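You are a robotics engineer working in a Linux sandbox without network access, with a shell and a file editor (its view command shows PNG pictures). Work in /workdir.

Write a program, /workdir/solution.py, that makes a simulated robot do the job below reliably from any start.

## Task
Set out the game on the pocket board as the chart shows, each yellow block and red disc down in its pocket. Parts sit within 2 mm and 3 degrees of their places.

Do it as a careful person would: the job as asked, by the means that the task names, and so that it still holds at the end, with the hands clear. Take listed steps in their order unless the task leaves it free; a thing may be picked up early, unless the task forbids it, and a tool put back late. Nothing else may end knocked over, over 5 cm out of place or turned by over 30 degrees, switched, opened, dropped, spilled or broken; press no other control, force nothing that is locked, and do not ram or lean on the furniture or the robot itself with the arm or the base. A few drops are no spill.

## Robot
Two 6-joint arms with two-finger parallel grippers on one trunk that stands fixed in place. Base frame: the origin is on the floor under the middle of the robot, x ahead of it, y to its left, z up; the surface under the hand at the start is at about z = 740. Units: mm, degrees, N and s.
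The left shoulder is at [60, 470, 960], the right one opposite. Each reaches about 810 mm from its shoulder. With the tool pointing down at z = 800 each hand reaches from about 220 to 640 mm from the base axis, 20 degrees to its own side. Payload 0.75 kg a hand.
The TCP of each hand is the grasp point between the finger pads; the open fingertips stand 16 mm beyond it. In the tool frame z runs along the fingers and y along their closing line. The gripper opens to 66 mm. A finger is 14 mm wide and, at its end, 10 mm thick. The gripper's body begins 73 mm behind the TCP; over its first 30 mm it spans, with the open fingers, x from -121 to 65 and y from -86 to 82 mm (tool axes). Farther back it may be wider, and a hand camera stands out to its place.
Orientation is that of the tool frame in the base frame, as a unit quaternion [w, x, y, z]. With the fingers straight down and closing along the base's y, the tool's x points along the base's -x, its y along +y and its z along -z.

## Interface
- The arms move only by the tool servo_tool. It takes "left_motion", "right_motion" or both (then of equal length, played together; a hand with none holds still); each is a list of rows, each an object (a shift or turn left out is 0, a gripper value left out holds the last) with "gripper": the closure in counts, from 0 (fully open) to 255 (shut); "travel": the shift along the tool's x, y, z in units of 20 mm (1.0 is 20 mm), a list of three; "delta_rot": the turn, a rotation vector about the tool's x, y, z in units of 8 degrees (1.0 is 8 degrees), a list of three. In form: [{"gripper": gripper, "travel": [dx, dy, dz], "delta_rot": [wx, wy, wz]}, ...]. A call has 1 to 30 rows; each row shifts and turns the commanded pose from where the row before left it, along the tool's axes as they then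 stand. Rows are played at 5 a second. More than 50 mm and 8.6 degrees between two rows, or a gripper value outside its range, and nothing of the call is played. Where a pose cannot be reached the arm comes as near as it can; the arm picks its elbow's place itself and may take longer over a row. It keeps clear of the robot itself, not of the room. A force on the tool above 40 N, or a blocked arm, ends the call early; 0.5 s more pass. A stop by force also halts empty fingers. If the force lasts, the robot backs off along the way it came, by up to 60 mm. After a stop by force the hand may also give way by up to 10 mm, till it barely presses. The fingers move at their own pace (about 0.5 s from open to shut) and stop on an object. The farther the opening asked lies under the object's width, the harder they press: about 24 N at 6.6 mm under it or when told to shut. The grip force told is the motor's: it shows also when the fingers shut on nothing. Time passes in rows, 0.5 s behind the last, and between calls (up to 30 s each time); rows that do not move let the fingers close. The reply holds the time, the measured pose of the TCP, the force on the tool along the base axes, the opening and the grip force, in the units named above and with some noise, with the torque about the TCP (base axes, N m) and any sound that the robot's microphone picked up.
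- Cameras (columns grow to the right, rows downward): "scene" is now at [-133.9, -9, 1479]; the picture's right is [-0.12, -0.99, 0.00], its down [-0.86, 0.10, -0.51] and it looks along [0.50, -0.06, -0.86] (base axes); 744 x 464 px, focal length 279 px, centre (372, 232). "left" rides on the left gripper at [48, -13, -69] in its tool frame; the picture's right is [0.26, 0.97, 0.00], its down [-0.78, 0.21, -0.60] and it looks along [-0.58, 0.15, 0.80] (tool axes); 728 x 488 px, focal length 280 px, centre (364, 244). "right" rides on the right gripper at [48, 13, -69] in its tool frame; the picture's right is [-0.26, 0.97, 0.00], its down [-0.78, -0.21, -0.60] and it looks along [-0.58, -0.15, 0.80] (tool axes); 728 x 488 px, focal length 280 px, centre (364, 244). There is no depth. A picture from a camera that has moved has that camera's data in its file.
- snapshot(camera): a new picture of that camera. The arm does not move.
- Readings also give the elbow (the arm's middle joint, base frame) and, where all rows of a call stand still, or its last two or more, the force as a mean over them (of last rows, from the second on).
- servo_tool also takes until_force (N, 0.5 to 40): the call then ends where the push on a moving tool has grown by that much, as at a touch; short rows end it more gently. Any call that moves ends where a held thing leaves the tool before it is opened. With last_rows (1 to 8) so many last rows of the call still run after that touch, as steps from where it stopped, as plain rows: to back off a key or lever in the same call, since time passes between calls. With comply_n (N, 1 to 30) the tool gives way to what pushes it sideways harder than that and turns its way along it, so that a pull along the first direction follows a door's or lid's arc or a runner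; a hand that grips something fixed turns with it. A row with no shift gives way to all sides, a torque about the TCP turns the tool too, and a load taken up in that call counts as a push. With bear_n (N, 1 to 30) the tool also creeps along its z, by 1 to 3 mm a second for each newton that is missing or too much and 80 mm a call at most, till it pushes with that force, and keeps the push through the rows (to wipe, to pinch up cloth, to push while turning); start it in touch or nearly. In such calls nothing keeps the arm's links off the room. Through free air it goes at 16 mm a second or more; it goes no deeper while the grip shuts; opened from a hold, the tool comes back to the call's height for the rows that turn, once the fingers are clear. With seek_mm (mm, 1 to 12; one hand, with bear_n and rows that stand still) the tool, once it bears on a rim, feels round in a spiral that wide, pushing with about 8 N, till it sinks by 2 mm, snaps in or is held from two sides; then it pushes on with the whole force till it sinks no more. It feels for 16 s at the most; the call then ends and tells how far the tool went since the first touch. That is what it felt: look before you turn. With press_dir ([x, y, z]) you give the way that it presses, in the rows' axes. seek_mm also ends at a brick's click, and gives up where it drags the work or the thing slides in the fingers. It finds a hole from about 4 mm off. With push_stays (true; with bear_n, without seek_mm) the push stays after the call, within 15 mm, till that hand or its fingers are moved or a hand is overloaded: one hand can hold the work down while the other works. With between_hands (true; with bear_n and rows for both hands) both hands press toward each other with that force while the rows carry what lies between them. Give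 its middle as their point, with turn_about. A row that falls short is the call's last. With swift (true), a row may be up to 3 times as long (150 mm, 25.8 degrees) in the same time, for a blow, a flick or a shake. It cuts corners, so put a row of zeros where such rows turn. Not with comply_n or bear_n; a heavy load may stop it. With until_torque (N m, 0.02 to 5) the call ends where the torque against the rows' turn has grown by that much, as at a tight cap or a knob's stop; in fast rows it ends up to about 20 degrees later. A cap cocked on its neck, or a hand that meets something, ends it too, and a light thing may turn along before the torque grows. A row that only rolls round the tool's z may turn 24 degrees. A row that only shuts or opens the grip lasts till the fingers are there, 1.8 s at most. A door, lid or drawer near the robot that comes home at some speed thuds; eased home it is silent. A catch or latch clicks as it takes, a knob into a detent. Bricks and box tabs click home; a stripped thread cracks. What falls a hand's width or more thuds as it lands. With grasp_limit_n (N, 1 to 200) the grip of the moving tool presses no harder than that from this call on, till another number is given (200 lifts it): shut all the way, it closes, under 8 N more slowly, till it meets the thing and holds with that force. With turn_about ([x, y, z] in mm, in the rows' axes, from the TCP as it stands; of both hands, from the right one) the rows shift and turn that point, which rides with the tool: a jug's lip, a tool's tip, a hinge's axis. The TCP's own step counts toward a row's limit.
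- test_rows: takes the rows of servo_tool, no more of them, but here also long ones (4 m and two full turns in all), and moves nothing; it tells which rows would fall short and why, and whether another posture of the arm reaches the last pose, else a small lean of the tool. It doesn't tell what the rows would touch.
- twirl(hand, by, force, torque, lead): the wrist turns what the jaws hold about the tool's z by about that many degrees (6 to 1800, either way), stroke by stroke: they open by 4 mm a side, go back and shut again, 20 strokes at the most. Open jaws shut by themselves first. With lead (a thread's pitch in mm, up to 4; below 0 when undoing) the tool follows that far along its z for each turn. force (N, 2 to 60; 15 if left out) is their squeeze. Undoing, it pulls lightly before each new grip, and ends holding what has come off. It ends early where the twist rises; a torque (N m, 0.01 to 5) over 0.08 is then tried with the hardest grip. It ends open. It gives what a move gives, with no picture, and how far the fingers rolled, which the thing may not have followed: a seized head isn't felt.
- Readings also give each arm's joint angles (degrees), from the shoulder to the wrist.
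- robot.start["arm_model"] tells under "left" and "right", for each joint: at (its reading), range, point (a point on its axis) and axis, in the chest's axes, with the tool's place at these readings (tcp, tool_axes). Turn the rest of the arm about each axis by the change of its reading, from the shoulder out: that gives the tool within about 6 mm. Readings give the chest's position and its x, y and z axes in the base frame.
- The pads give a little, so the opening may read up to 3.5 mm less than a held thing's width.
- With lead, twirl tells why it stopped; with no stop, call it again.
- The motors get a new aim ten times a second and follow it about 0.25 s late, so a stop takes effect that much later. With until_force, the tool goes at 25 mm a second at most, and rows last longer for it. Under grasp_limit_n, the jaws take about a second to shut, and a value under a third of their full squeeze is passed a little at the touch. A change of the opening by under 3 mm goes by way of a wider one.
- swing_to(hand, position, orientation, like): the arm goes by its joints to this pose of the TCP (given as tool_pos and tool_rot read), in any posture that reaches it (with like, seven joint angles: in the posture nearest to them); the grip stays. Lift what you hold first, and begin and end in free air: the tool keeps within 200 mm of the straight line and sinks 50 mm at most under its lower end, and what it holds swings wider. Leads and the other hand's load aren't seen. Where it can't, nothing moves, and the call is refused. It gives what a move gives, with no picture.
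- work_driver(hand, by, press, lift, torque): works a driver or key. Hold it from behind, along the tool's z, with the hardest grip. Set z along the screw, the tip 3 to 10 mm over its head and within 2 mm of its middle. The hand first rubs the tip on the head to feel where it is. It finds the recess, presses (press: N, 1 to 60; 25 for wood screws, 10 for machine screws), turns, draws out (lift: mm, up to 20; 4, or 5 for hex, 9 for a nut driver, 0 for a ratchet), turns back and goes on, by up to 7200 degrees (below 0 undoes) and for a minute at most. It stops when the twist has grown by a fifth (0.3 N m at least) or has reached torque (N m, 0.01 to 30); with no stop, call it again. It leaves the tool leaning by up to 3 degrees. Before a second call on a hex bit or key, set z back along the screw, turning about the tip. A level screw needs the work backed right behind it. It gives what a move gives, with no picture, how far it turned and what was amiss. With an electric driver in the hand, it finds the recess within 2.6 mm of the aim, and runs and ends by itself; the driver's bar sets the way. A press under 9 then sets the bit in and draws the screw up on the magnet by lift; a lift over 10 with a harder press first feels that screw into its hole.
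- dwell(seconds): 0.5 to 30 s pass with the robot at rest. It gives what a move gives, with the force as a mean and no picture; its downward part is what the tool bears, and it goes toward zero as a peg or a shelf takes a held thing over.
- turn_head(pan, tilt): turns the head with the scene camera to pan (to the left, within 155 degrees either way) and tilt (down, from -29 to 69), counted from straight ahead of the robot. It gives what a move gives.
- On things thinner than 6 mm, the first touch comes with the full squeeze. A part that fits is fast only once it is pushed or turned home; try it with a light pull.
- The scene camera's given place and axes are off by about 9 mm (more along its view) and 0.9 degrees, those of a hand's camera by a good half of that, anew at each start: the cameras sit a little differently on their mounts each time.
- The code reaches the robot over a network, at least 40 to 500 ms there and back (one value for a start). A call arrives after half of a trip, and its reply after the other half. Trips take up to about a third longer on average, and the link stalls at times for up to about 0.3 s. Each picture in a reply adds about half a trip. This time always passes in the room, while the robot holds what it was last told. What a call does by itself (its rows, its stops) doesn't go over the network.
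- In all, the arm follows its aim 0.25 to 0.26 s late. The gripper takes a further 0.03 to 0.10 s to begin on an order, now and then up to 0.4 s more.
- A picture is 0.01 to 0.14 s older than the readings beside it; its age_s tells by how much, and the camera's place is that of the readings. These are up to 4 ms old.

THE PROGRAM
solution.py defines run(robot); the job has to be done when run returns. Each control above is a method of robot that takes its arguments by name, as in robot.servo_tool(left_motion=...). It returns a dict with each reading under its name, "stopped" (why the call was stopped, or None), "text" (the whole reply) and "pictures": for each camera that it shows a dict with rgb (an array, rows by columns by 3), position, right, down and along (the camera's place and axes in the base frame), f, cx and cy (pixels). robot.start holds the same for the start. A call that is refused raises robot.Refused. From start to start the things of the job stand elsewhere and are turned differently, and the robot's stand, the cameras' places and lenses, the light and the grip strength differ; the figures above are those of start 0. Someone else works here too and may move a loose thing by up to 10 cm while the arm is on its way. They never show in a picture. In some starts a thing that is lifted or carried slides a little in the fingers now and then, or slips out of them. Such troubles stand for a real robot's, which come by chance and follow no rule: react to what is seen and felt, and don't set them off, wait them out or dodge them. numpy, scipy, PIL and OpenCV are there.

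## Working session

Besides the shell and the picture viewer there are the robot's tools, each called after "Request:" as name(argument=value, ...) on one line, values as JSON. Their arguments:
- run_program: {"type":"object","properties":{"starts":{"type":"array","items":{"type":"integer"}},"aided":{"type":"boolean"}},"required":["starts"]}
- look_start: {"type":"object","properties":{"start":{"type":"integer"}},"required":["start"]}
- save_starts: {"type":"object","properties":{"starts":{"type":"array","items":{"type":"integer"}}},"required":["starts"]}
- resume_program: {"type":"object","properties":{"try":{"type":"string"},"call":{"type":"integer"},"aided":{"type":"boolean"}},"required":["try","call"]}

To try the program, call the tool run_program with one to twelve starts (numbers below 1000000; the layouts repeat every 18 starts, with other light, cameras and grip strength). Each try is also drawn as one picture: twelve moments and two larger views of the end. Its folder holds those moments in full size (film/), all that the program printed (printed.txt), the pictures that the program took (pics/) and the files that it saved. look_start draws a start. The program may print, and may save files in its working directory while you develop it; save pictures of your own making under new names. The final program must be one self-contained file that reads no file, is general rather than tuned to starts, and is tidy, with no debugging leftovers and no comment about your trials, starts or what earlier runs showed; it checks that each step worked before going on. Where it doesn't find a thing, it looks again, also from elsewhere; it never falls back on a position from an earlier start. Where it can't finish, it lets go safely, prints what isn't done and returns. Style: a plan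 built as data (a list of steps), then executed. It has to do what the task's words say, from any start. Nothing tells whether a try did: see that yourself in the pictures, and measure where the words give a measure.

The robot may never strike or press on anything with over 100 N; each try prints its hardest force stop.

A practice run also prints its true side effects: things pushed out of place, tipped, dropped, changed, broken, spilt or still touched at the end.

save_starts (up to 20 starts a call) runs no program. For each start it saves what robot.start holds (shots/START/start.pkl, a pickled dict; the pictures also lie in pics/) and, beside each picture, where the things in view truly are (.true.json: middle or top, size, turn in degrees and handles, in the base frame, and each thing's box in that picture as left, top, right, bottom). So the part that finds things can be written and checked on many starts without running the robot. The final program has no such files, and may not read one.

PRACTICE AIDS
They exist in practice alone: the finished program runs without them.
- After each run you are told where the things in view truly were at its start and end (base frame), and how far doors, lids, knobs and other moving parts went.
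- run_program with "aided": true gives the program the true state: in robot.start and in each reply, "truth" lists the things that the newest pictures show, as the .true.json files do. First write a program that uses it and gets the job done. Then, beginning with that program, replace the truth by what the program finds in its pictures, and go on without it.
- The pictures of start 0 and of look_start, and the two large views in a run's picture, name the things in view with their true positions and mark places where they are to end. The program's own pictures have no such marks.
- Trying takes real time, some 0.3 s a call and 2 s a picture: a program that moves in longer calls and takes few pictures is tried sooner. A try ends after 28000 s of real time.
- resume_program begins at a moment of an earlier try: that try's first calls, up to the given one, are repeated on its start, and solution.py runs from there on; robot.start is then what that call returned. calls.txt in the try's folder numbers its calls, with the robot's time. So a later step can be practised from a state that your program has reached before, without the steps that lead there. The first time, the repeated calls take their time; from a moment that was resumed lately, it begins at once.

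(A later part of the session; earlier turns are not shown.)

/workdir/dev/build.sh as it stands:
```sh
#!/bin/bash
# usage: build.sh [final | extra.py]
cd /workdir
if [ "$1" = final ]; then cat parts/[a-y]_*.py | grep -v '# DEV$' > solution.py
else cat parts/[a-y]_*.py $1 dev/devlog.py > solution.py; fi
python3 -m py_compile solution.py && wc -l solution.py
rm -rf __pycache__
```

```bash
cd /workdir; cat parts/h_job.py
```

```text
# ---------------------------------------------------------------- the steps

HEAD_POSES = [(0, 50), (20, 50), (-20, 50), (0, 38), (0, 62)]
SWEEP_POINTS = [(-130, 200), (170, 200), (0, 0), (170, -200), (-130, -200)]
CLOSE_DISTANCES = (175, 205, 240)
RUN_UP = np.radians([1.0, 0, 0, 1.5, 0, 1.5])
INSERTION_TRIES, RIM_TOUCHES = 20, 4
ROUNDS = 40


class Job:
    """The steps that a plan is made of. Each raises Trouble when it has not worked."""

    def __init__(self, robot):
        self.robot, self.table = robot, Table()
        self.hands = [Hand(robot, side) for side in ("left", "right")]
        self.scene_base = np.eye(4)

    def execute(self, plan):
        for action, *arguments in plan:
            action in ("inspect", "sweep", "recover", "park") or note("--", _Robot.calls, action, *[getattr(a, "side", None) or (a.kind.colour + str(a.pose[:2, 3]) if isinstance(a, Piece) else a[:2, 3] if np.ndim(a) == 2 else a) for a in arguments])  # DEV
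            getattr(self, action)(*arguments)

    def attempt(self, *planners):
        """Makes each plan in turn and executes it. Tells whether all went well."""
        try:
            for planner in planners:
                self.execute(planner())
        except (Trouble, self.robot.Refused) as trouble:
            print(f"Looking again: {trouble}.")
            note("TROUBLE", _Robot.calls, trouble)  # DEV
            return False
        return True

    # -------- getting about

    def travel(self, hand, goal):
        """Takes the hand to a pose above the things, the other hand having made way."""
        for other in self.hands:
            if other is not hand:
                self.park(other)
        hand.parked = False
        self.cross(hand, goal)

    def cross(self, hand, goal):
        hand.local = np.eye(4)
        for height in TRAVEL_HEIGHT + np.array([0, 30, 60, 100, 140]):
            stops = [lifted(hand.tool(), height), lifted(goal, height)]
            if self.table.room(hand.tool(hand.line(*stops, 15)), hand.opening, hand.load).min() > 20:
                break
        stops = [stop for stop, end in zip(stops, (hand.tool(), goal)) if stop[2, 3] > end[2, 3] + 5]
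        for stop in stops + [goal]:
            hand.move(stop, step=25 if hand.load else 35)

    def park(self, hand):
        if not hand.parked:
            self.cross(hand, hand.base @ shift(300, 400 * np.sign(hand.chain.shoulder[1]), 1050) @ hand_pose(0, 0))
            hand.parked = True

    def viewpoints(self, hand, point, distances, room):
        poses = np.concatenate([hand.aimed_at(point, distance) for distance in distances])
        return poses[(self.table.room(poses, FULL_OPENING) > room) & (poses[:, 2, 3] > 70)]

    def go_to_see(self, hand, point, distances, views=(), room=20):
        """Takes the hand to where it sees the point aslant, and otherwise than these views. Tells whether it can."""
        poses = self.viewpoints(hand, point, distances, room)
        if len(poses):
            joints, rays = hand.joints(poses), (poses @ hand.mount)[:, :3, 3] - point
            costs = (((np.degrees(np.arccos(unit(rays)[:, 2])) - 35) / 12) ** 2 + norm(rays, axis=1) / 25
                     + np.maximum(20 - hand.chain.margin(joints), 0) / 5 + 0.5 * abs(joints - hand.q)[:, 5]
                     + sum(25 * np.maximum(unit(rays) @ unit(view.eye - point) - 0.68, 0) for view in views))
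            hand.set_opening(FULL_OPENING)
            self.travel(hand, poses[costs.argmin()])
        return len(poses) > 0

    # -------- looking

    def scene_view(self):
        picture = self.robot.snapshot(camera="scene")["pictures"]["scene"]
        keep("view", side="scene", pose=self.scene_base @ camera_pose(picture), f=picture["f"])  # DEV
        return View(picture, self.scene_base @ camera_pose(picture))

    def find_board_and_chart(self):
        for pan, tilt in HEAD_POSES:
            self.robot.turn_head(pan=pan, tilt=tilt)
            self.scene_base = shift(-450, 0, -TABLE_HEIGHT)
            view = self.scene_view()
            score, rough = search_board(view, 340, 30)
            board = fit_board(view, rough, spread((5, 5, 0.01), (0.01, 0.01, 2)), (2, 1.5)).pose
            self.scene_base, view.pose = inv(board) @ self.scene_base, inv(board) @ view.pose
            chart = read_chart(view) if score > 0.6 else None
            note("scene", score, to_six(inv(self.scene_base)) / spread(1, 1), chart and ("".join(k.colour[0] for _, k in sorted(chart[0].items())), to_six(chart[1]) / spread(1, 1)))  # DEV
            if chart:
                self.table.wanted = chart[0]
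                self.table.fixtures = [(CHART_SHAPE, chart[1]), (ROBOT_STAND, self.scene_base)]
                for hand in self.hands:
                    hand.base = self.scene_base
                return
        raise Trouble("the board and the chart were not found")

    def calibrate(self, hand):
        centre = np.array([0, 0, BOARD_TOP])
        if not any(self.go_to_see(hand, centre, [distance], room=39) and hand.sight_board() for distance in (260, 320, 220)):
            raise Trouble(f"the {hand.side} camera does not find the board")
        for _ in range(3):
            for pose in hand.most_varied(self.viewpoints(hand, centre, [220], room=35), 6 - len(hand.sightings)):
                self.travel(hand, pose)
                hand.sight_board()
        if len(hand.sightings) < 4:
            raise Trouble(f"the {hand.side} camera does not see the board well enough")
        self.table.fixtures[1] = (ROBOT_STAND, hand.base)

    def patches(self, view, explained=()):
        """The patches of colour, other than the chart's marks, that may be pieces."""
        chart, place = self.table.fixtures[0]
        return [Piece(kind, shift(*point[:2]), promise=strength - norm(point) / 2000)
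                for kind in KINDS for strength, point in spot_patches(view, kind, explained)
                if not chart.cuts(apply(inv(place), view.eye), apply(inv(place), point[None]), -8)[0]]

    def add_patches(self, patches):
        for patch in patches:
            if not any(piece.kind is patch.kind and piece.gap_to(patch.middle) < 28 for piece in self.table.pieces):
                self.table.pieces.append(patch)

    def survey(self):
        """Looks the table over with the head camera; a piece that no longer shows has to be measured anew."""
        patches = self.patches(self.scene_view())
        self.table.pieces = [piece for piece in self.table.pieces if piece.promise == 1]
        for piece in self.table.pieces:
            piece.known &= any(patch.kind is piece.kind and patch.gap_to(piece.middle) < 28 for patch in patches)
        self.add_patches(patches)
        note("survey", *["%s%s%.2f%s" % (p.kind.colour[0], p.pose[:2, 3].round(), p.promise, "K" * int(p.known)) for p in self.table.pieces if p.promise > 0])  # DEV

    def sweep(self, hand, point):
        """Looks with a hand's camera for pieces that the head camera does not show."""
        if any(self.table.lacking(kind) > 0 for kind in KINDS) and self.go_to_see(hand, np.array([*point, 0]), [280]):
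            self.add_patches(self.patches(hand.look(), self.table.outlines()))

    def measure(self, hand, piece):
        """Measures a piece from two sides, and from more while it is unclear or amiss. Forgets it if it is not there."""
        table, views, fit = self.table, [], None
        while len(views) < (4 if fit else 3) and self.go_to_see(hand, piece.middle, CLOSE_DISTANCES, views):
            views.append(hand.look_near_board(table.outlines()))
            fit = Finder(views, piece.kind, table.outlines(piece)).locate(piece.middle) if len(views) > 1 else None
            if fit:
                piece.pose, piece.promise = fit.pose, 1.0
                if fit.merit > 1.55 and not table.is_astray(piece) and not piece.toppled:
                    break
        piece.known = fit is not None
        if fit:
            table.pieces = [other for other in table.pieces if other is piece or other.kind is not piece.kind
                            or other.gap_to(piece.middle) > (12 if other.promise == 1 else 35)]
        else:
            table.pieces.remove(piece)

    def inspect(self, piece):
        """Measures a piece or patch with the nearer hand, unless enough of its kind are known."""
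        if not piece.known and piece in self.table.pieces and self.table.lacking(piece.kind) > 0:
            self.measure(min(self.hands, key=lambda hand: norm(piece.middle - hand.shoulder)), piece)

    def doubt(self):
        for piece in self.table.pieces:
            piece.known = False

    # -------- handling

    def best_hold(self, hand, piece, place):
        """The tool's pose, the opening on the way down and the piece's width between the pads."""
        tools, costs = self.table.holds_toward(hand, piece, place)
        costs = costs + 0.3 * abs(hand.joints(tools) - hand.q)[..., 5]
        heading, style = np.unravel_index(costs.argmin(), costs.shape)
        if costs[heading, style] == np.inf:
            raise Trouble(f"there is no way to take a {piece.kind.name}")
        note("hold", heading, style, "lean %.0f cost %.1f" % (-np.degrees(np.arcsin(tools[heading, style][2, 0])), costs[heading, style]))  # DEV
        return tools[heading, style], openings_for(piece)[heading], piece.kind.widths[heading]

    def look_before_taking(self, hand, piece):
        """Makes sure that the piece is still there and that no other one has turned up beside it. Gives its pose."""
        table = self.table
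        view = hand.look_near_board(table.outlines())
        pose = Finder([view], piece.kind, table.outlines(piece)).confirm(piece.pose)
        if pose is None:
            raise Trouble(f"a {piece.kind.name} is not where it was")
        for patch in self.patches(view, table.outlines()):
            fit = patch.gap_to(piece.middle) < 100 and Finder([view], patch.kind, table.outlines()).locate(patch.middle)
            if fit:
                table.pieces.append(Piece(patch.kind, fit.pose))
                self.doubt()
                raise Trouble(f"a {patch.kind.name} has turned up in a new place")
        return pose

    def pick(self, hand, piece, place):
        """Takes the piece with a hold that also suits the place it is to go to, and lifts it."""
        grasp, opening, width = self.best_hold(hand, piece, place)
        piece.known = False
        self.table.failures.append(grasp)
        hand.set_opening(opening)
        self.travel(hand, hover_of(grasp))
        pose = self.look_before_taking(hand, piece)
        grasp, piece.pose = shift(*Piece(piece.kind, pose).middle - piece.middle) @ grasp, pose
        hand.move(lifted(grasp, TRAVEL_HEIGHT - 10), step=10)
        hand.reach_down(grasp)
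        hand.set_opening(0)
        note("width", hand.opening)  # DEV
        hand.grip, hand.grip_width = grip_after_closing(piece, hand.tool()), width
        if not hand.holds():
            hand.set_opening(max(opening, hand.opening + 5))
            raise Trouble(f"the fingers did not close well on a {piece.kind.name}")
        self.table.failures.pop()
        hand.load = piece
        hand.move(lifted(hand.tool()), step=10)
        hand.check_load()

    def cost_of_putting(self, hand, places):
        tools = shift(z=3) @ places @ inv(hand.grip)
        return self.table.rate(hand, tools, hand.grip_width + RELEASE_PLAY, hand.load, places[0])

    def carry(self, hand, place):
        """Brings the load over a place, at the best of the headings that are alike there. Gives that pose."""
        places = place @ headings_of(hand.load.kind)
        costs = self.cost_of_putting(hand, places) + 0.3 * abs(hand.joints(places @ inv(hand.grip)) - hand.q)[:, 5]
        if costs.min() == np.inf:
            raise Trouble(f"there is no way to put down a {hand.load.kind.name}")
        note("carry", "cost %.1f margin %.0f" % (costs.min(), hand.margin(places[costs.argmin()] @ inv(hand.grip))))  # DEV
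        self.travel(hand, lifted(places[costs.argmin()] @ inv(hand.grip)))
        hand.check_load()
        return places[costs.argmin()]

    def measure_grip(self, hand):
        """Sees the board and the load in one picture. Tells whether the load was made out."""
        piece = hand.load
        piece.pose = hand.carried()
        view = hand.look_near_board(self.table.outlines())
        fit = Finder([view], piece.kind, self.table.outlines(piece)).held(hand.tool(), hand.grip)
        note("in hand", fit.sought, "%.2f %.2f" % (fit.share, fit.match), to_six(inv(hand.carried()) @ fit.pose) / spread(1, 1))  # DEV
        if fit.merit > 0.9:
            hand.grip = inv(hand.tool()) @ fit.pose
        return fit.merit > 0.9

    def insert(self, hand, place):
        """Lines the load up just over its pocket and lowers it; after a touch on the rim it starts afresh."""
        kind = hand.load.kind
        place = self.carry(hand, place)
        depth, bias, measured, touches = kind.mouth - kind.seat, np.zeros(2), False, 0

        def over(height):
            return shift(*bias, height) @ place @ inv(hand.grip)

        def miss():
            hand.check_load()
            return hand.carried()[:3, 3] - place[:3, 3]

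        for attempt in range(INSERTION_TRIES):
            if attempt:
                hand.move(shift(z=12) @ hand.tool(), step=4, free=False)
                hand.move(hand.tool(hand.joints(over(46)) + RUN_UP), step=10)
                hand.move(over(46), step=3)
            hand.move(over(22), step=8)
            if not measured:
                measured = self.measure_grip(hand)
                if self.cost_of_putting(hand, place[None])[0] == np.inf:
                    raise Trouble(f"a {kind.name} has shifted too far in the fingers")
                if tilt_of(hand.carried()) > np.radians(4) or norm(miss()[:2]) > 4:
                    continue
            hand.move(over(depth + 2.5), step=2.5, free=False)
            off = miss()
            note("gate", attempt, off, hand.force, bias)  # DEV
            if hand.force[2] > 6:
                measured, touches = False, touches + 1
            elif abs(off[:2]).max() > kind.tolerance + 0.05 * attempt:
                bias = np.clip(bias - 0.4 * off[:2], -2, 2)
            else:
                hand.nudge([*-0.6 * off[:2], depth - 3.5 - off[2]])
                note("lower", miss(), hand.force)  # DEV
                for _ in range(2):
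                    if miss()[2] > 1 and hand.force[2] < 5:
                        hand.nudge([0, 0, -2])
                        note("push", miss(), hand.force)  # DEV
                if miss()[2] < 1.6:
                    return self.let_go(hand)
                measured, touches = False, touches + 1
            if touches == RIM_TOUCHES:
                break
        self.table.failures.append(over(0))
        raise Trouble(f"a {kind.name} does not go into its pocket")

    def lower_onto_table(self, hand, place):
        hand.move(shift(z=20) @ place @ inv(hand.grip), step=8)
        hand.move(place @ inv(hand.grip), step=3, free=False)
        for _ in range(3):
            if hand.force[2] < 4 and hand.carried()[2, 3] > place[2, 3] - 2:
                hand.nudge([0, 0, -2])
        note("down", hand.carried()[:3, 3] - place[:3, 3], hand.force)  # DEV
        self.let_go(hand)

    def set_down(self, hand, place):
        self.measure_grip(hand)
        self.lower_onto_table(hand, self.carry(hand, place))

    def set_aside(self, hand):
        self.measure_grip(hand)
        cost, place = self.table.landing(hand, hand.load, hand.grip, hand.opening)
        if place is None:
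            raise Trouble(f"there is no free spot for a {hand.load.kind.name}")
        note("landing", "cost %.1f tilt %.0f" % (cost, np.degrees(tilt_of(place))), place[:3, 3])  # DEV
        self.travel(hand, lifted(place @ inv(hand.grip)))
        self.lower_onto_table(hand, place)

    def let_go(self, hand):
        hand.relax()
        hand.load.pose, hand.load = hand.carried(), None
        hand.set_opening(hand.opening + RELEASE_PLAY)
        hand.move(shift(z=15) @ hand.tool(), step=3, free=False)
        hand.move(lifted(hand.tool()), step=10)

    def check(self, hand, piece):
        """Makes sure that the piece which the hand has just let go lies as it should."""
        self.measure(hand, piece)
        if not piece.known or piece.toppled or self.table.is_astray(piece):
            raise Trouble(f"a {piece.kind.name} does not lie as it should yet")

    def recover(self, hand):
        """Frees the hand after trouble: what it still holds is set down on a clear spot."""
        if hand.parked:
            return
        hand.relax()
        if hand.load and hand.opening < 4:
            self.table.pieces.remove(hand.load)
            hand.load = None
            self.doubt()
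        hand.move(lifted(hand.tool()), step=8, free=False)
        hand.reset_command()
        if hand.load:
            self.set_aside(hand)

    # -------- plans

    def plan_clearing(self):
        return [(action, hand) for action in ("recover", "park") for hand in self.hands]

    def plan_set_up(self):
        steps = [] if self.table.wanted else [("find_board_and_chart",)]
        return steps + [("survey",)] + [("calibrate", hand) for hand in self.hands if len(hand.sightings) < 4]

    def plan_inspection(self):
        """Close looks at the most promising patches, side by side, and then at the others."""
        table = self.table
        patches = sorted((piece for piece in table.pieces if not piece.known), key=lambda piece: -piece.promise)
        likely = [piece for kind in KINDS for piece in [p for p in patches if p.kind is kind][:max(table.lacking(kind), 0)]]
        likely.sort(key=lambda piece: piece.middle[1])
        return [("inspect", piece) for piece in likely + [piece for piece in patches if piece not in likely]]

    def plan_sweep(self):
        return [("sweep", self.hands[point[1] < 0], point) for point in SWEEP_POINTS]


def run(robot):
    """Works in rounds of looking and doing, till a fresh look at every piece leaves nothing to do."""
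    job, all_looked_at = Job(robot), False
    for _ in range(ROUNDS):
        if job.attempt(job.plan_clearing, job.plan_set_up, job.plan_inspection, job.plan_sweep, job.plan_inspection):
            plan = plan_work(job.table, job.hands)
            if not plan and all_looked_at:
                break
            all_looked_at = job.attempt(lambda: plan) and not (plan and job.table.open_cells())
            if all_looked_at:
                job.doubt()
    if not any(job.attempt(job.plan_clearing) for _ in range(3)):
        print("Not done: the hands are not clear.")
    print(job.table.report())
```

```bash
cd /workdir; cat dev/devlog.py; dev/build.sh
```

```text
# ---- development only
import pickle as _pickle, traceback as _tb
_LOG = []
MOVES = []
_TXT = open('notes.txt', 'w')
np.set_printoptions(suppress=True, precision=2, linewidth=220)


def note(*a):
    print(*a, file=_TXT, flush=True)


def keep(tag, **kw):
    _LOG.append(dict(tag=tag, call=_Robot.calls, **kw))


class _Robot:
    calls = 0

    def __init__(self, robot):
        self._r = robot
        self.start = robot.start
        self.Refused = robot.Refused
        self.last = robot.start
        self.truth = robot.start.get('truth')
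        keep('start', reply={k: v for k, v in robot.start.items() if k != 'pictures'})

    def __getattr__(self, name):
        def call(**kw):
            r = getattr(self._r, name)(**kw)
            _Robot.calls += 1
            if 'time_s' in r:
                self.last = r
            if r.get('pictures'):
                self.truth = r.get('truth')
            keep(name, kw={k: v for k, v in kw.items() if 'motion' not in k}, reply={k: v for k, v in r.items() if k != 'pictures' and (k != 'truth' or r.get('pictures')) and (k != 'text' or r.get('stopped') or 'sound' in r['text'] or 'hear' in r['text'])})
            if r.get('stopped'):
                note('STOP', _Robot.calls, r['text'][:400].replace(chr(10), ' | '))
            if r.get('pictures') and self.truth and kw.get('camera') == 'scene':
                note('truth', *['%s%s' % (t['name'][:1], (*map(int, t['centre']), int(t['yaw']), t['tilt'])) for t in self.truth if t['name'] in ('thick disc', 'glued block', 'game chart')])
            return r
        return call


_inner = run


def run(robot):
    try:
        _inner(_Robot(robot))
    except Exception:
        note(_tb.format_exc())
        print(_tb.format_exc()[-600:])
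    finally:
        _pickle.dump(MOVES, open('moves.pkl', 'wb'))
        _pickle.dump(_LOG, open('log.pkl', 'wb'))
1661 solution.py
```

Request:
run_program(starts=[1,4], aided=true)

```text
start 1: the program ran to its end; ended at 1034 s after 400 calls; force stops 0; side effects: none; picture: runs/019_start1/film.png
truly, at the start (base frame, mm): glued block middle [483.0, -41.0, 759.0], turned -29.0 degrees; thick disc middle [307.0, -271.0, 746.0], turned 86.0 degrees; glued block middle [480.0, -167.0, 759.0], turned -15.0 degrees; glued block middle [523.0, -331.0, 759.0], turned -176.0 degrees; thick disc middle [409.0, -279.0, 746.0], turned 102.0 degrees; thick disc middle [393.0, 205.0, 746.0], turned 156.0 degrees; thick disc middle [279.0, 175.0, 746.0], turned 45.0 degrees; glued block middle [456.0, 43.0, 759.0], turned -66.0 degrees; glued block middle [392.0, 87.0, 759.0], turned -100.0 degrees; yellow plug middle [381.0, 335.0, 746.0], turned -90.0 degrees; game chart middle [645.0, -141.0, 786.0], turned -92.0 degrees; yellow lead middle [271.0, 365.0, 743.0]; yellow plug middle [381.0, 395.0, 746.0], turned -90.0 degrees
truly, at the end (base frame, mm): glued block middle [265.0, -100.0, 763.0], turned 90.0 degrees; thick disc middle [327.0, -163.0, 755.0], turned 101.0 degrees; glued block middle [389.0, -161.0, 763.0], turned 0.0 degrees; glued block middle [266.0, -162.0, 763.0], turned 0.0 degrees; thick disc middle [389.0, -100.0, 755.0], turned 117.0 degrees; thick disc middle [327.0, -100.0, 755.0], turned 111.0 degrees; thick disc middle [265.0, -38.0, 755.0], turned 33.0 degrees; glued block middle [389.0, -38.0, 763.0], turned -90.0 degrees; glued block middle [327.0, -38.0, 763.0], turned 1.0 degrees; yellow lead middle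 [271.0, 365.0, 743.0]; yellow plug middle [381.0, 395.0, 746.0], turned -90.0 degrees; yellow plug middle [381.0, 335.0, 746.0], turned -90.0 degrees
The game is set out.

start 4: the program ran to its end; ended at 1120 s after 489 calls; force stops 0; side effects: none; picture: runs/019_start4/film.png
truly, at the start (base frame, mm): glued block middle [582.0, -83.0, 759.0], turned 83.0 degrees; thick disc middle [602.0, -339.0, 746.0], turned -125.0 degrees; glued block middle [474.0, -334.0, 759.0], turned 35.0 degrees; glued block middle [473.0, 201.0, 759.0], turned 78.0 degrees; thick disc middle [424.0, -229.0, 746.0], turned -174.0 degrees; thick disc middle [522.0, -247.0, 746.0], turned 16.0 degrees; thick disc middle [346.0, 121.0, 746.0], turned 153.0 degrees; glued block middle [686.0, 76.0, 759.0], turned 37.0 degrees; glued block middle [578.0, 25.0, 759.0], turned 36.0 degrees; game chart middle [741.0, -119.0, 786.0], turned -86.0 degrees
truly, at the end (base frame, mm): glued block middle [488.0, -162.0, 763.0], turned -180.0 degrees; thick disc middle [489.0, -101.0, 755.0], turned -94.0 degrees; glued block middle [365.0, -162.0, 763.0], turned 91.0 degrees; glued block middle [427.0, -38.0, 763.0], turned 1.0 degrees; thick disc middle [427.0, -162.0, 755.0], turned -174.0 degrees; thick disc middle [427.0, -100.0, 755.0], turned 16.0 degrees; thick disc middle [365.0, -39.0, 755.0], turned 138.0 degrees; glued block middle [489.0, -38.0, 763.0], turned -1.0 degrees; glued block middle [365.0, -100.0, 763.0], turned 0.0 degrees; yellow lead middle [371.0, 365.0, 743.0]; yellow plug middle [481.0, 395.0, 746.0], turned -90.0 degrees; yellow plug middle [481.0, 335.0, 746.0], turned -90.0 degrees
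The game is set out.
```

```bash
cd /workdir; grep -v '^truth\|^sight\|^board\|^next\|^reach' runs/019_start1/notes.txt | cut -c1-220
```

```text
-- 8 find_board_and_chart
scene 0.9181794 [ 327.69 -110.18  740.     -0.     -0.     -0.17] ('yyrrryyry', array([336.56,  -3.84,   0.  ,   0.  ,   0.  ,  -2.36]))
-- 10 survey
survey r[-48. 282.]0.12 r[ -27. -174.]0.15 r[ 66. 312.]0.08 r[  96. -192.]0.12 y[ 57. 192.]0.21 y[126. 147.]0.21 y[150.  63.]0.16 y[264. -63.]0.08 y[144. -66.]0.11 y[ 189. -231.]0.04
-- 11 calibrate left
-- 25 calibrate right
locate red [  81.86 -178.33   -0.02] tilt 1.8 yaw 0.0 n 2 sought 587 share 0.86 match 0.98 handicap 0.00
locate red [ -20.02 -171.34   -0.14] tilt 1.0 yaw 0.0 n 2 sought 590 share 0.94 match 0.96 handicap 0.00
locate yellow [152.14 -66.81  -0.45] tilt 0.4 yaw 164.6 n 2 sought 495 share 0.82 match 0.98 handicap 0.00
locate yellow [264.  -63.   19.2] none
locate yellow [264.  -63.   19.2] none
locate yellow [155.04  58.64  -0.25] tilt 0.7 yaw 151.2 n 2 sought 514 share 0.77 match 0.97 handicap 0.00
locate yellow [128.93 142.75   0.12] tilt 0.2 yaw 114.3 n 2 sought 514 share 0.80 match 0.98 handicap 0.00
locate yellow [ 65.22 186.47  -0.02] tilt 0.9 yaw 80.3 n 2 sought 483 share 0.81 match 0.99 handicap 0.00
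locate red [-47.18 274.26   0.39] tilt 1.4 yaw 0.0 n 2 sought 587 share 0.88 match 0.99 handicap 0.00
locate red [ 67.12 304.85   0.11] tilt 1.5 yaw 0.0 n 2 sought 587 share 0.88 match 0.99 handicap 0.00
locate yellow [ 196.05 -229.49    0.19] tilt 0.5 yaw 3.5 n 2 sought 429 share 0.78 match 0.97 handicap 0.00
-- 88 pick right red[  82.03 -178.24] [62.  0.]
hold 21 3 lean 10 cost 0.1
confirm 289 0.86 0.96 [ 0.78 -0.25 -0.64 -0.07  0.2   0.  ]
width 47.9
-- 97 insert right [62.  0.]
carry cost 0.0 margin 28
in hand 248 0.87 0.99 [-0.17  0.07 -0.26  0.47  1.03  0.03]
gate 0 [-0.09 -0.97  6.08] [-0.4 -0.4  0.5] [0. 0.]
lower [ 0.07 -0.06  1.95] [-0.2 -0.2  1.5]
push [ 0.03 -0.28 -0.36] [-0.1 -0.4  4.2]
-- 107 check right red[62.14 -0.22]
locate red [61.63  0.12  7.77] tilt 0.4 yaw -0.0 n 2 sought 412 share 0.91 match 0.95 handicap 0.00
-- 112 pick right red[ -20.09 -171.42] [  0. -62.]
hold 6 3 lean 10 cost 0.3
confirm 289 0.86 0.94 [-0.09  0.07 -0.02  0.3  -0.06  0.  ]
width 47.9
-- 122 insert right [  0. -62.]
carry cost 0.1 margin 28
in hand 249 0.86 0.99 [ 0.11  0.23 -0.72 -0.66  0.1   0.01]
gate 0 [-0.54  0.11  6.45] [0.9 0.8 1.4] [0. 0.]
lower [-0.35 -0.5   0.79] [0.  0.2 1.6]
-- 131 check right red[ -0.35 -62.51]
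locate red [  0.07 -62.79   7.98] tilt 0.9 yaw -0.0 n 2 sought 412 share 0.90 match 0.98 handicap 0.00
-- 136 pick left red[ 66.97 304.91] [0. 0.]
hold 0 4 lean 20 cost 2.2
confirm 292 0.85 0.99 [-0.51  0.39 -0.63 -0.17  0.28  0.  ]
width 48.0
-- 148 insert left [0. 0.]
carry cost 1.6 margin 14
in hand 243 0.79 0.98 [ 0.21  0.12  0.22  0.22 -0.58 -0.02]
gate 0 [-0.17  0.89  7.27] [-1.1  4.9  1.2] [0. 0.]
lower [-0.21  0.44  0.59] [-1.9  4.8  0.6]
-- 157 check left red[-0.03  0.11]
locate red [-0.39  0.33  8.94] tilt 1.4 yaw -0.0 n 2 sought 414 share 0.92 match 0.95 handicap 0.00
-- 162 pick left red[-47.31 274.33] [-62.  62.]
hold 14 3 lean 10 cost 0.1
confirm 283 0.90 1.00 [-0.39  0.47 -0.21 -0.19  0.12 -0.  ]
width 48.3
-- 171 insert left [-62.  62.]
carry cost 0.0 margin 17
in hand 239 0.85 0.98 [ 0.94  0.63 -0.61  0.35 -0.22 -0.01]
gate 0 [ 0.68 -0.55  7.15] [ 0.  -0.9  1.2] [0. 0.]
lower [ 0.84 -0.48  1.24] [ 0.9 -0.7  1.2]
push [ 0.64 -0.28 -0.35] [ 1.6 -0.6  5.2]
-- 181 check left red[-61.36  61.65]
locate red [-61.9   62.21   8.89] tilt 1.4 yaw -0.0 n 2 sought 414 share 0.80 match 0.97 handicap 0.00
-- 189 pick right yellow[152.18 -66.95] [ 62. -62.]
hold 2 3 lean 10 cost 0.3
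confirm 202 0.94 0.99 [-0.59 -0.95  0.11 -0.23  0.03  0.13]
width 14.5
-- 199 insert right [ 62. -62.]
carry cost 0.0 margin 32
in hand 133 0.86 0.94 [-0.61 -0.01 -0.46  0.02  0.37 -0.36]
gate 0 [ 0.6  -1.06  7.72] [1.2 0.3 0.9] [0. 0.]
gate 1 [-0.07  0.52  8.57] [ 0.1 -0.4  1. ] [-0.24  0.42]
lower [0.04 0.16 1.09] [ 0.3 -1.9  1.3]
push [ 0.55  0.28 -0.32] [ 0.  -0.5  4.1]
-- 214 check right yellow[ 63.01 -61.51]
locate yellow [ 62.35 -61.44   3.71] tilt 0.1 yaw -0.5 n 2 sought 379 share 0.76 match 0.96 handicap 0.00
-- 219 pick left yellow[128.98 142.69] [62. 62.]
hold 2 3 lean 10 cost 1.4
confirm 228 0.75 0.99 [ 0.56 -0.12 -0.32  0.19  0.21  0.04]
width 14.6
-- 229 insert left [62. 62.]
carry cost 1.3 margin 11
in hand 135 0.86 0.99 [-1.07 -0.07 -0.51 -0.08  0.13  0.02]
gate 0 [ 1.42 -1.83 10.34] [-0.7  2.2  0.6] [0. 0.]
gate 1 [-1.61  2.28  7.82] [-2.1  2.1  1.8] [-0.57  0.73]
gate 2 [-0.49  0.49  7.92] [-1.2 -0.3  0.6] [ 0.08 -0.18]
lower [-0.09 -0.24  1.22] [-0.5 -0.8  1.2]
push [-0.04 -0.2  -0.56] [-3.8  5.   3.7]
-- 249 check left yellow[61.97 61.69]
locate yellow [62.19 61.65  4.09] tilt 0.4 yaw 89.6 n 2 sought 371 share 0.68 match 0.92 handicap 0.00
locate yellow [62.2  61.52  4.16] tilt 0.5 yaw 89.6 n 3 sought 554 share 0.66 match 0.95 handicap 0.00
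locate yellow [62.28 61.48  4.14] tilt 0.5 yaw 89.6 n 4 sought 730 share 0.69 match 0.94 handicap 0.00
-- 260 pick left yellow[ 65.39 186.21] [ 0. 62.]
hold 1 3 lean 10 cost 0.3
confirm 219 0.84 1.00 [-0.01  0.34 -0.19  0.02 -0.11  0.01]
width 30.6
-- 270 insert left [ 0. 62.]
carry cost 3.6 margin 20
in hand 152 0.91 1.00 [-0.16  0.17 -3.49  1.22 -0.    0.08]
gate 0 [-0.06  0.59  7.89] [-2.9  4.5  0.5] [0. 0.]
lower [-0.31  0.38  2.47] [-1.9  2.3  0.4]
push [0.   0.13 0.87] [-2.   1.9  1.2]
-- 280 check left yellow[-0.22 61.25]
locate yellow [ 0.04 62.22  3.54] tilt 0.2 yaw 1.3 n 2 sought 340 share 0.85 match 0.97 handicap 0.00
-- 285 pick right yellow[ 195.96 -229.63] [-62. -62.]
hold 0 3 lean 10 cost 0.0
confirm 201 0.92 0.99 [-1.11 -0.5  -1.07  0.16 -0.24 -0.04]
width 14.8
-- 295 insert right [-62. -62.]
carry cost 0.8 margin 39
in hand 129 0.91 0.99 [ 1.34  0.13 -0.28  0.42  4.55 -0.71]
gate 1 [0.55 0.6  8.09] [-0.2  0.4  1.9] [0. 0.]
lower [ 0.18 -0.08  0.85] [ 1.1 -0.1  3.1]
-- 309 check right yellow[-61.96 -62.38]
locate yellow [-61.55 -62.38   3.79] tilt 0.6 yaw -0.0 n 2 sought 374 share 0.70 match 0.98 handicap 0.00
-- 314 pick right yellow[155.28  58.6 ] [-62.   0.]
hold 3 3 lean 10 cost 1.5
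confirm 219 0.83 0.98 [-0.48 -0.91 -0.11 -0.34 -0.14 -0.05]
width 30.6
-- 324 insert right [-62.   0.]
carry cost 2.6 margin 37
in hand 152 0.93 0.99 [ 0.08  0.06 -0.62  1.   -0.08 -0.04]
gate 0 [1.92 0.77 9.04] [-1.6 -1.6  0.6] [0. 0.]
gate 1 [-0.8   0.97  7.92] [ 0.4 -0.4  1. ] [-0.77 -0.31]
gate 2 [ 0.12 -1.33  8.64] [-0.1  0.2  1.1] [-0.45 -0.7 ]
gate 3 [-0.8  -0.01  7.72] [0.2 0.2 0.4] [-0.5  -0.17]
lower [-0.82 -0.53  1.24] [-1.7 -0.6  1.1]
push [-0.54  0.02 -0.42] [-1.5 -1.6  3.1]
-- 349 check right yellow[-62.49   0.14]
locate yellow [-61.9    0.     4.01] tilt 0.9 yaw 90.4 n 2 sought 373 share 0.75 match 0.99 handicap 0.00
-- 359 survey
survey r[-62.  62.]1.00 r[ -0. -63.]1.00 r[-0.  0.]1.00 r[62.  0.]1.00 y[ 0. 62.]1.00 y[62. 62.]1.00 y[-62.   0.]1.00 y[ 62. -61.]1.00 y[-61. -62.]1.00 y[264. -63.]0.08
locate red [  0.05 -62.53   8.25] tilt 0.7 yaw -0.0 n 2 sought 412 share 0.87 match 0.96 handicap 0.00
locate yellow [-61.41 -62.26   4.  ] tilt 0.5 yaw -0.1 n 2 sought 376 share 0.84 match 0.98 handicap 0.00
locate yellow [ 62.15 -61.24   4.  ] tilt 0.7 yaw -0.4 n 2 sought 380 share 0.83 match 0.97 handicap 0.00
locate yellow [-61.69   0.27   4.21] tilt 0.6 yaw 90.9 n 2 sought 363 share 0.69 match 0.98 handicap 0.00
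locate red [61.45  0.05  8.05] tilt 0.2 yaw -0.0 n 2 sought 412 share 0.85 match 0.98 handicap 0.00
locate red [-0.57  0.19  8.95] tilt 1.5 yaw -0.0 n 2 sought 414 share 0.84 match 0.97 handicap 0.00
locate yellow [62.48 61.11  3.93] tilt 0.5 yaw 89.0 n 2 sought 379 share 0.70 match 0.95 handicap 0.00
locate red [-61.76  61.56   9.04] tilt 1.6 yaw 0.0 n 2 sought 414 share 0.89 match 0.98 handicap 0.00
locate yellow [ 0.06 62.03  3.25] tilt 0.6 yaw 1.0 n 2 sought 378 share 0.88 match 0.96 handicap 0.00
```

View /workdir/runs/019_start1/film.png

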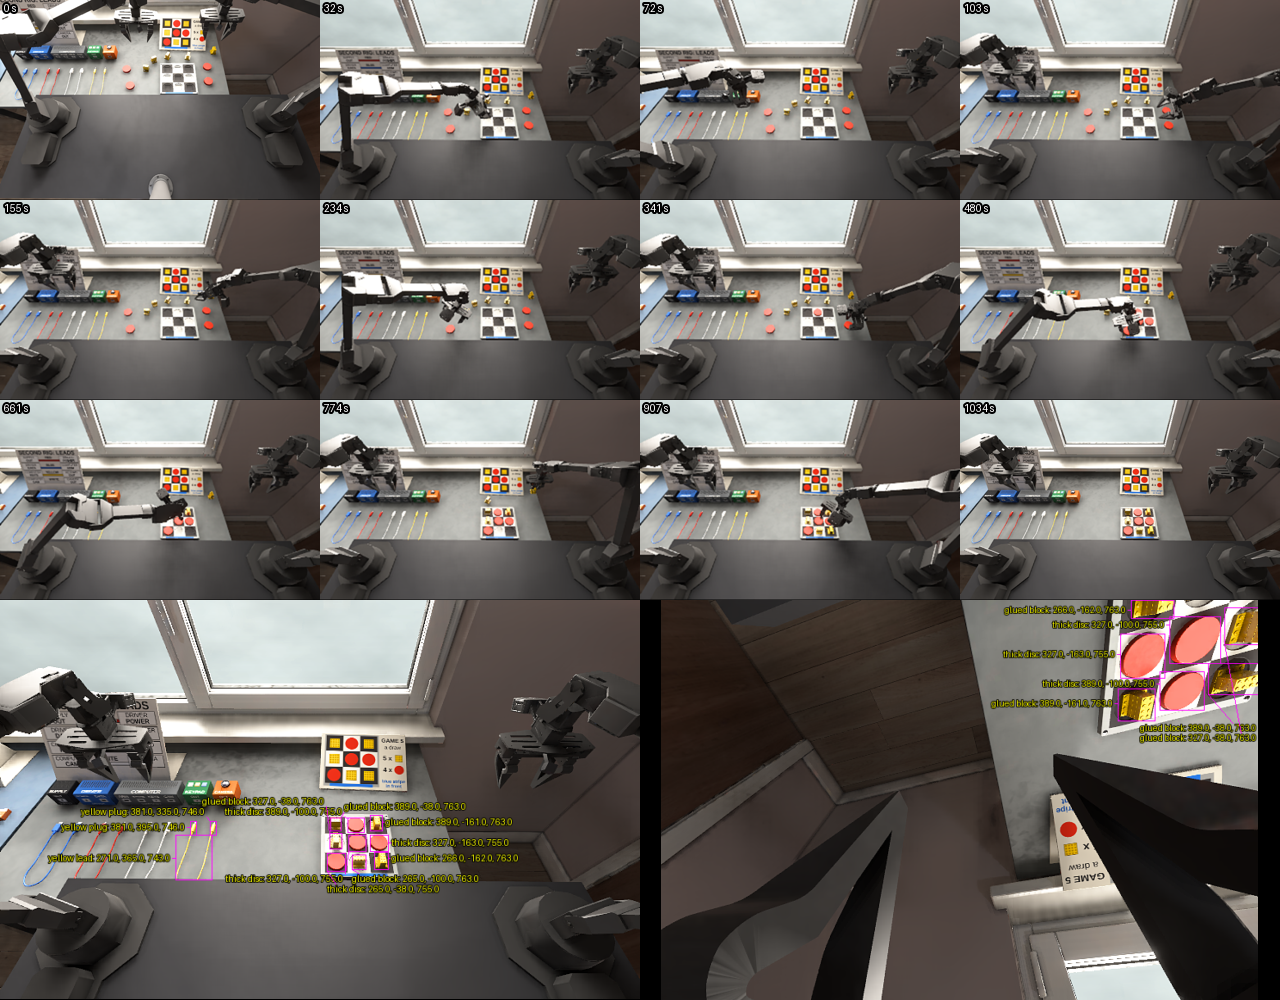

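```bash
cd /workdir; grep -v '^truth\|^sight\|^board\|^next\|^reach' runs/019_start4/notes.txt | cut -c1-200; cat dev/z1.py; cat dev/mkset.py
```

```text
-- 8 find_board_and_chart
scene 0.91449827 [406.09 -92.43 740.    -0.     0.     0.4 ] ('yyrrryyry', array([308.79,  20.68,   0.  ,   0.  ,   0.  ,   4.17]))
-- 10 survey
survey r[-78. 222.]0.16 r[   6. -132.]0.18 r[  90. -144.]0.15 r[ 168. -234.]0.09 y[141.  18.]0.20 y[135. 123.]0.17 y[ 36. 297.]0.11 y[  36. -225.]0.07 y[246. 171.]0.02
-- 11 calibrate left
-- 26 calibrate right
locate red [ 175.05 -238.98    0.03] tilt 0.3 yaw -0.0 n 2 sought 581 share 0.80 match 0.96 handicap 0.00
locate yellow [  46.51 -234.03   -0.52] tilt 0.5 yaw 35.1 n 2 sought 459 share 0.80 match 0.99 handicap 0.00
locate red [  95.04 -147.19   -0.16] tilt 0.3 yaw 0.0 n 2 sought 578 share 0.79 match 0.97 handicap 0.00
locate red [  -2.98 -128.72   -0.04] tilt 0.5 yaw 0.0 n 2 sought 491 share 0.89 match 0.96 handicap 0.00
locate yellow [154.41  16.72  -0.49] tilt 0.7 yaw 83.2 n 2 sought 485 share 0.77 match 0.96 handicap 0.00
locate yellow [150.47 124.2   -0.2 ] tilt 0.7 yaw 35.0 n 2 sought 505 share 0.81 match 0.97 handicap 0.00
locate yellow [257.86 175.34  -0.44] tilt 0.8 yaw 37.4 n 2 sought 483 share 0.76 match 0.94 handicap 0.00
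locate red [-81.14 221.46   0.36] tilt 1.7 yaw 0.0 n 2 sought 587 share 0.81 match 0.98 handicap 0.00
locate yellow [ 46.54 301.02  -0.83] tilt 0.4 yaw 77.9 n 2 sought 471 share 0.85 match 0.96 handicap 0.00
-- 86 pick right red[ 175.07 -239.  ] [62.  0.]
hold 0 3 lean 10 cost 0.0
confirm 289 0.90 0.95 [-0.21 -0.67 -0.77 -0.07  0.29 -0.  ]
width 48.3
-- 97 insert right [62.  0.]
carry cost 0.1 margin 19
in hand 245 0.90 0.98 [ 2.3  -0.15 -0.46 -0.17 -0.33  0.03]
gate 1 [ 1.68 -0.51  7.65] [ 0.  -1.1  1.9] [0. 0.]
gate 2 [-0.27  0.22  7.94] [-1.1  0.   0.5] [-0.67  0.2 ]
lower [-0.16 -0.01  0.52] [ 0.2 -0.5  0.6]
-- 115 check right red[61.9  -0.23]
locate red [61.9  -0.71  8.24] tilt 0.9 yaw 0.0 n 2 sought 412 share 0.98 match 0.92 handicap 0.00
-- 121 pick right red[  -2.99 -128.77] [  0. -62.]
hold 6 3 lean 10 cost 0.3
confirm 275 0.79 0.95 [-0.03 -0.06  0.36  0.23 -0.14 -0.  ]
locate red [  24. -105.    6.] none
width 48.0
-- 131 insert right [  0. -62.]
carry cost 0.1 margin 32
in hand 247 0.89 0.99 [ 0.25 -0.21 -0.39 -0.09  0.01  0.02]
gate 0 [-0.23 -1.18  6.56] [-0.7 -1.1  1. ] [0. 0.]
lower [ 0.01 -0.42  0.28] [-0.9  0.6  1.5]
-- 140 check right red[ -0.26 -62.32]
locate red [ -0.17 -62.48   7.85] tilt 1.2 yaw 0.0 n 2 sought 410 share 0.90 match 0.97 handicap 0.00
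-- 145 pick right red[  95.02 -147.16] [0. 0.]
hold 9 3 lean 10 cost 0.2
confirm 289 0.82 0.97 [ 0.26 -0.13  0.1   0.21  0.19  0.  ]
width 48.1
-- 154 insert right [0. 0.]
carry cost 0.1 margin 22
in hand 240 0.89 0.98 [-0.3   0.24 -1.34 -0.23  0.4  -0.05]
gate 0 [ 1.28 -0.51  7.2 ] [1.6 0.9 1.8] [0. 0.]
gate 1 [-2.72 -0.33  3.84] [-2.8 -2.3 -0.1] [-0.51  0.2 ]
gate 2 [1.69 1.23 8.2 ] [0.2 0.5 0.4] [0.58 0.34]
gate 3 [1.37 0.17 7.61] [ 0.4 -0.7  1.9] [-0.1  -0.16]
gate 4 [-0.87  0.52  9.03] [ 0.  -0.2  1.1] [-0.65 -0.22]
lower [-0.68  0.34 -0.45] [1.6 0.  3.4]
-- 183 check right red[-0.22  0.32]
locate red [0.04 0.1  8.56] tilt 0.8 yaw 0.0 n 2 sought 413 share 0.91 match 0.94 handicap 0.00
-- 189 pick left red[-81.17 221.28] [-62.  62.]
hold 21 3 lean 10 cost 0.3
confirm 289 0.82 0.99 [-0.02  0.05 -0.1  -0.05 -0.19  0.  ]
width 48.0
-- 199 insert left [-62.  62.]
carry cost 0.5 margin 13
in hand 248 0.84 0.99 [ 1.27 -0.9  -0.91 -0.34  0.73  0.05]
gate 0 [-0.04  2.09  2.91] [ 0.7 -0.9  2.4] [0. 0.]
gate 1 [ 0.33 -0.57  5.23] [ 0.6 -0.1  1.2] [ 0.02 -0.84]
lower [-0.27 -0.06  1.84] [-0.3  0.2  2.1]
push [-0.14 -0.37 -0.35] [0.2 0.2 1.1]
-- 214 check left red[-61.62  61.12]
locate red [-62.35  61.48   8.85] tilt 1.5 yaw -0.0 n 2 sought 414 share 0.85 match 0.98 handicap 0.00
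-- 219 pick right yellow[154.64  16.76] [ 62. -62.]
hold 3 6 lean 35 cost 9.9
confirm 208 0.73 0.94 [-0.31 -0.67  0.13 -0.24  0.06  0.09]
width 30.9
-- 230 insert right [ 62. -62.]
carry cost 6.7 margin 27
in hand 168 0.85 0.99 [-0.4  -0.81 -0.25 -0.61  0.15 -0.16]
gate 0 [-0.24 -0.05  6.76] [-2.8 -1.5  1.3] [0. 0.]
lower [-0.01  0.37  3.37] [-3.1 -1.2  3. ]
push [-0.38  0.53  0.78] [-1.7 -0.7  1.5]
-- 241 check right yellow[ 61.75 -61.3 ]
locate yellow [ 61.5  -62.07   3.31] tilt 0.2 yaw -0.1 n 2 sought 376 share 0.75 match 0.92 handicap 0.00
locate yellow [ 61.6  -61.97   3.17] tilt 0.2 yaw -0.4 n 3 sought 559 share 0.77 match 0.95 handicap 0.00
-- 249 pick left yellow[258.14 175.31] [-100.  175.]
hold 3 14 lean 52 cost 37.5
confirm 245 0.72 0.97 [ 0.23 -0.78 -0.29 -0.11 -0.11 -0.01]
width 33.5
-- 260 set_down left [-100.  175.]
in hand 211 0.66 0.95 [ 0.41 -2.41 -0.02 -0.63  0.32  0.15]
carry cost 8.7 margin 19
down [ 3.64 -2.51 -0.25] [-3.4  2.6  4.8]
-- 270 check left yellow[-95.48 171.64]
locate yellow [-94.54 173.4    0.54] tilt 0.2 yaw 135.6 n 2 sought 518 share 0.75 match 0.98 handicap 0.00
-- 276 pick right yellow[-94.47 173.42] [62. 62.]
hold 3 4 lean 20 cost 2.1
confirm 207 0.86 0.99 [ 0.07 -0.01 -0.64 -0.34 -0.15 -0.09]
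width 31.0
-- 287 insert right [62. 62.]
carry cost 2.0 margin 11
in hand 165 0.96 0.99 [-0.42 -0.82 -0.09 -0.29  0.19  0.31]
gate 0 [0.79 1.15 8.38] [-2.  -1.7  1.4] [0. 0.]
gate 1 [ 0.39 -0.92  7.58] [-3.9 -2.9  1.1] [-0.32 -0.46]
gate 2 [-0.23  0.55  8.36] [-4.2 -3.3  0.7] [-0.47 -0.09]
lower [0.62 1.01 2.8 ] [-3.  -2.4  1.1]
push [0.63 1.12 1.18] [-2.6 -1.4  0.9]
push [ 0.72  1.35 -0.39] [-2.5 -2.7  2.2]
-- 308 check right yellow[62.52 63.44]
locate yellow [61.92 62.03  3.44] tilt 0.3 yaw -1.4 n 2 sought 365 share 0.81 match 0.89 handicap 0.00
locate yellow [61.72 62.05  3.73] tilt 0.4 yaw -1.1 n 3 sought 549 share 0.74 match 0.92 handicap 0.00
locate yellow [61.76 62.16  3.61] tilt 0.2 yaw -0.9 n 4 sought 735 share 0.77 match 0.93 handicap 0.00
-- 318 pick left yellow[ 46.61 301.11] [ 0. 62.]
hold 3 4 lean 20 cost 4.9
confirm 208 0.78 0.94 [-0.28 -0.03 -0.12 -0.09  0.04  0.05]
width 30.4
-- 328 insert left [ 0. 62.]
carry cost 4.1 margin 11
in hand 157 0.91 1.00 [ 0.25 -0.57  0.08 -0.51 -0.03 -0.01]
gate 0 [1.16 0.84 8.22] [-2.6  1.8  0.2] [0. 0.]
gate 1 [ 0.25 -0.18  7.94] [-3.1  3.9  0.8] [-0.46 -0.34]
lower [ 0.74 -1.13  2.32] [-2.4  3.6  1.5]
push [ 1.   -1.44  1.91] [-1.5  2.7  2.5]
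push [ 0.97 -1.37  1.14] [-1.2  2.3  2.7]
-- 344 check left yellow[ 0.82 60.82]
locate yellow [ 0.41 61.66  3.47] tilt 0.5 yaw 1.0 n 2 sought 367 share 0.72 match 0.88 handicap 0.00
locate yellow [ 0.25 61.65  3.83] tilt 0.4 yaw 0.7 n 3 sought 550 share 0.73 match 0.92 handicap 0.00
locate yellow [ 0.21 61.66  3.79] tilt 0.3 yaw 0.7 n 4 sought 735 share 0.73 match 0.91 handicap 0.00
-- 354 pick right yellow[  46.68 -234.06] [-62. -62.]
hold 0 3 lean 10 cost 0.2
confirm 229 0.81 0.99 [-0.58 -0.23 -0.26  0.24  0.21 -0.17]
locate red [ 135. -246.    6.] none
width 15.0
-- 365 insert right [-62. -62.]
carry cost 0.2 margin 34
in hand 134 0.84 0.98 [ 0.31 -0.12 -0.67  0.1   0.04 -0.2 ]
gate 0 [-1.15 -0.69  6.98] [-0.2 -0.5  1.9] [0. 0.]
gate 1 [ 0.92 -0.34  8.29] [1.  0.1 0.9] [0.46 0.28]
gate 2 [0.27 1.27 7.94] [0.  0.1 1.4] [0.09 0.41]
gate 3 [-0.12  0.36  7.91] [ 0.7 -0.2  2.2] [-0.02 -0.09]
lower [0.7  0.93 3.53] [-1.2 -0.7  5.5]
in hand 133 0.86 0.98 [ 0.01 -0.15 -0.01 -0.08  0.03  0.18]
gate 4 [0.01 0.72 8.64] [0.3 1.  1.5] [-0.02 -0.09]
lower [0.31 0.81 1.69] [1.1 0.2 1.6]
push [ 0.39  0.99 -0.08] [ 0.5 -0.3  2.8]
-- 397 check right yellow[-62.05 -61.31]
locate yellow [-62.78 -62.4    4.31] tilt 0.5 yaw 90.5 n 2 sought 396 share 0.75 match 0.96 handicap 0.00
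-- 402 pick left yellow[150.47 123.96] [-62.   0.]
hold 3 6 lean 35 cost 11.8
confirm 225 0.91 0.99 [-0.6  -0.5  -0.9  -0.31  0.14  0.1 ]
width 30.8
-- 413 insert left [-62.   0.]
carry cost 6.1 margin 14
in hand 169 0.85 0.99 [ 0.1  -2.4   0.46 -1.34  0.16  0.14]
gate 0 [ 3.07 -0.12 10.16] [-2.   2.7  1.6] [0. 0.]
gate 1 [-0.08 -0.14  9.34] [ 0.  -0.5  0.3] [-1.23  0.05]
lower [ 0.26 -0.38  2.46] [ 0.  -0.4  1.8]
push [-0.59 -0.27  0.36] [-1.3  1.9  3. ]
-- 428 check left yellow[-61.7   -0.96]
locate yellow [-61.96  -0.24   3.89] tilt 0.1 yaw -0.4 n 2 sought 370 share 0.75 match 0.91 handicap 0.00
locate yellow [-61.98  -0.24   3.95] tilt 0.4 yaw -0.3 n 3 sought 553 share 0.73 match 0.95 handicap 0.00
-- 440 survey
survey r[-62.  61.]1.00 r[ -0. -62.]1.00 r[0. 0.]1.00 r[62. -1.]1.00 y[ 62. -62.]1.00 y[-62.  -0.]1.00 y[ 0. 62.]1.00 y[-63. -62.]1.00 y[62. 62.]1.00
locate red [ -0.15 -62.36   8.33] tilt 0.9 yaw -0.0 n 2 sought 412 share 0.88 match 0.93 handicap 0.00
locate yellow [-62.4  -61.84   3.69] tilt 0.1 yaw 90.9 n 2 sought 374 share 0.73 match 0.95 handicap 0.00
locate yellow [ 61.38 -61.82   3.89] tilt 0.6 yaw 1.5 n 2 sought 379 share 0.69 match 0.94 handicap 0.00
locate yellow [ 61.45 -61.76   3.68] tilt 0.5 yaw 1.5 n 3 sought 555 share 0.74 match 0.95 handicap 0.00
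locate red [61.63 -0.43  7.97] tilt 0.5 yaw -0.0 n 2 sought 412 share 0.85 match 0.97 handicap 0.00
locate yellow [-62.18  -0.28   3.94] tilt 0.5 yaw -0.1 n 2 sought 369 share 0.80 match 0.96 handicap 0.00
locate red [-0.41  0.39  9.18] tilt 1.0 yaw -0.0 n 2 sought 416 share 0.83 match 0.97 handicap 0.00
locate red [-62.57  61.36   9.28] tilt 1.2 yaw -0.0 n 2 sought 416 share 0.78 match 0.98 handicap 0.00
locate yellow [ 0.15 61.59  3.44] tilt 0.3 yaw 0.7 n 2 sought 365 share 0.73 match 0.95 handicap 0.00
locate yellow [61.51 62.62  4.55] tilt 0.4 yaw -0.6 n 2 sought 369 share 0.63 match 0.97 handicap 0.00
locate yellow [61.72 62.42  4.07] tilt 0.3 yaw 0.2 n 3 sought 541 share 0.63 match 0.94 handicap 0.00
locate yellow [61.86 62.54  3.99] tilt 0.4 yaw 0.0 n 4 sought 719 share 0.54 match 0.92 handicap 0.00
from lib import *
import lib,sys
run=sys.argv[1]; calls=list(map(int,sys.argv[2:]))
V=load(run)
ims=[]
for e in V:
    if e['call'] in calls:
        v=view_of(e); ims+= [draw(v)]
        if len(calls)<=2: ims+=[np.clip(np.stack([v.purity('red'),v.purity('yellow'),0*v.grey],-1)*800,0,255).astype('u1')]
sheet(ims,2)
# builds a set of cases: (run, view entry, target truth piece, others)
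from lib import *
import lib,sys; lib.note=lambda *a:None
LAY=pickle.load(open('layouts.pkl','rb'))
cases=pickle.load(open('cases.pkl','rb')) if os.path.exists('cases.pkl') else {}
for run in sys.argv[1:]:
    s=int(run.split('start')[1])%18; B=np.round(LAY[s]['board'][:2]); V=load(run); seen=set(); out=[]
    V=[e for e in V if e['side']!='scene']
    # exact board place from seated pieces at the end is not needed: use nominal
    B=np.round((B-[331,0])/50)*50+[327,0]
    for e in V[12:]:
        v=view_of(e); T=truths(e,B)
        b=fit_board(v,np.eye(4),spread(1.5,.4),(5,3,2,2),[x for p in T if p.tilt<5 for x in p.solids()])
        if b.agreeing>50 and b.share>.5:
            v.pose=inv(b.pose)@v.pose; e['pose']=v.pose; e['tool']=inv(b.pose)@e['tool']
        for t in T:
            held=norm(t.middle-e['tool'][:3,3])<30 and e['opening']<52
            if not held and (norm(t.middle-v.eye)>200 or not v.inside(v.project(t.middle),50) or v.hidden(t.middle[None])[0]): continue
            key=(*t.middle.round(-1),*(v.eye/12).round())
            if key in seen: continue
            seen.add(key)
            out.append(dict(run=run,e={k:x for k,x in e.items() if k!='truth'},kind=KINDS.index(t.kind),pose=t.pose,tilt=t.tilt,held=held,others=[(KINDS.index(p.kind),p.pose) for p in T if p is not t and p.tilt<5]))
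    cases[run]=out; print(run,B,len(out),sum(c['held'] for c in out))
pickle.dump(cases,open('cases.pkl','wb'))
```

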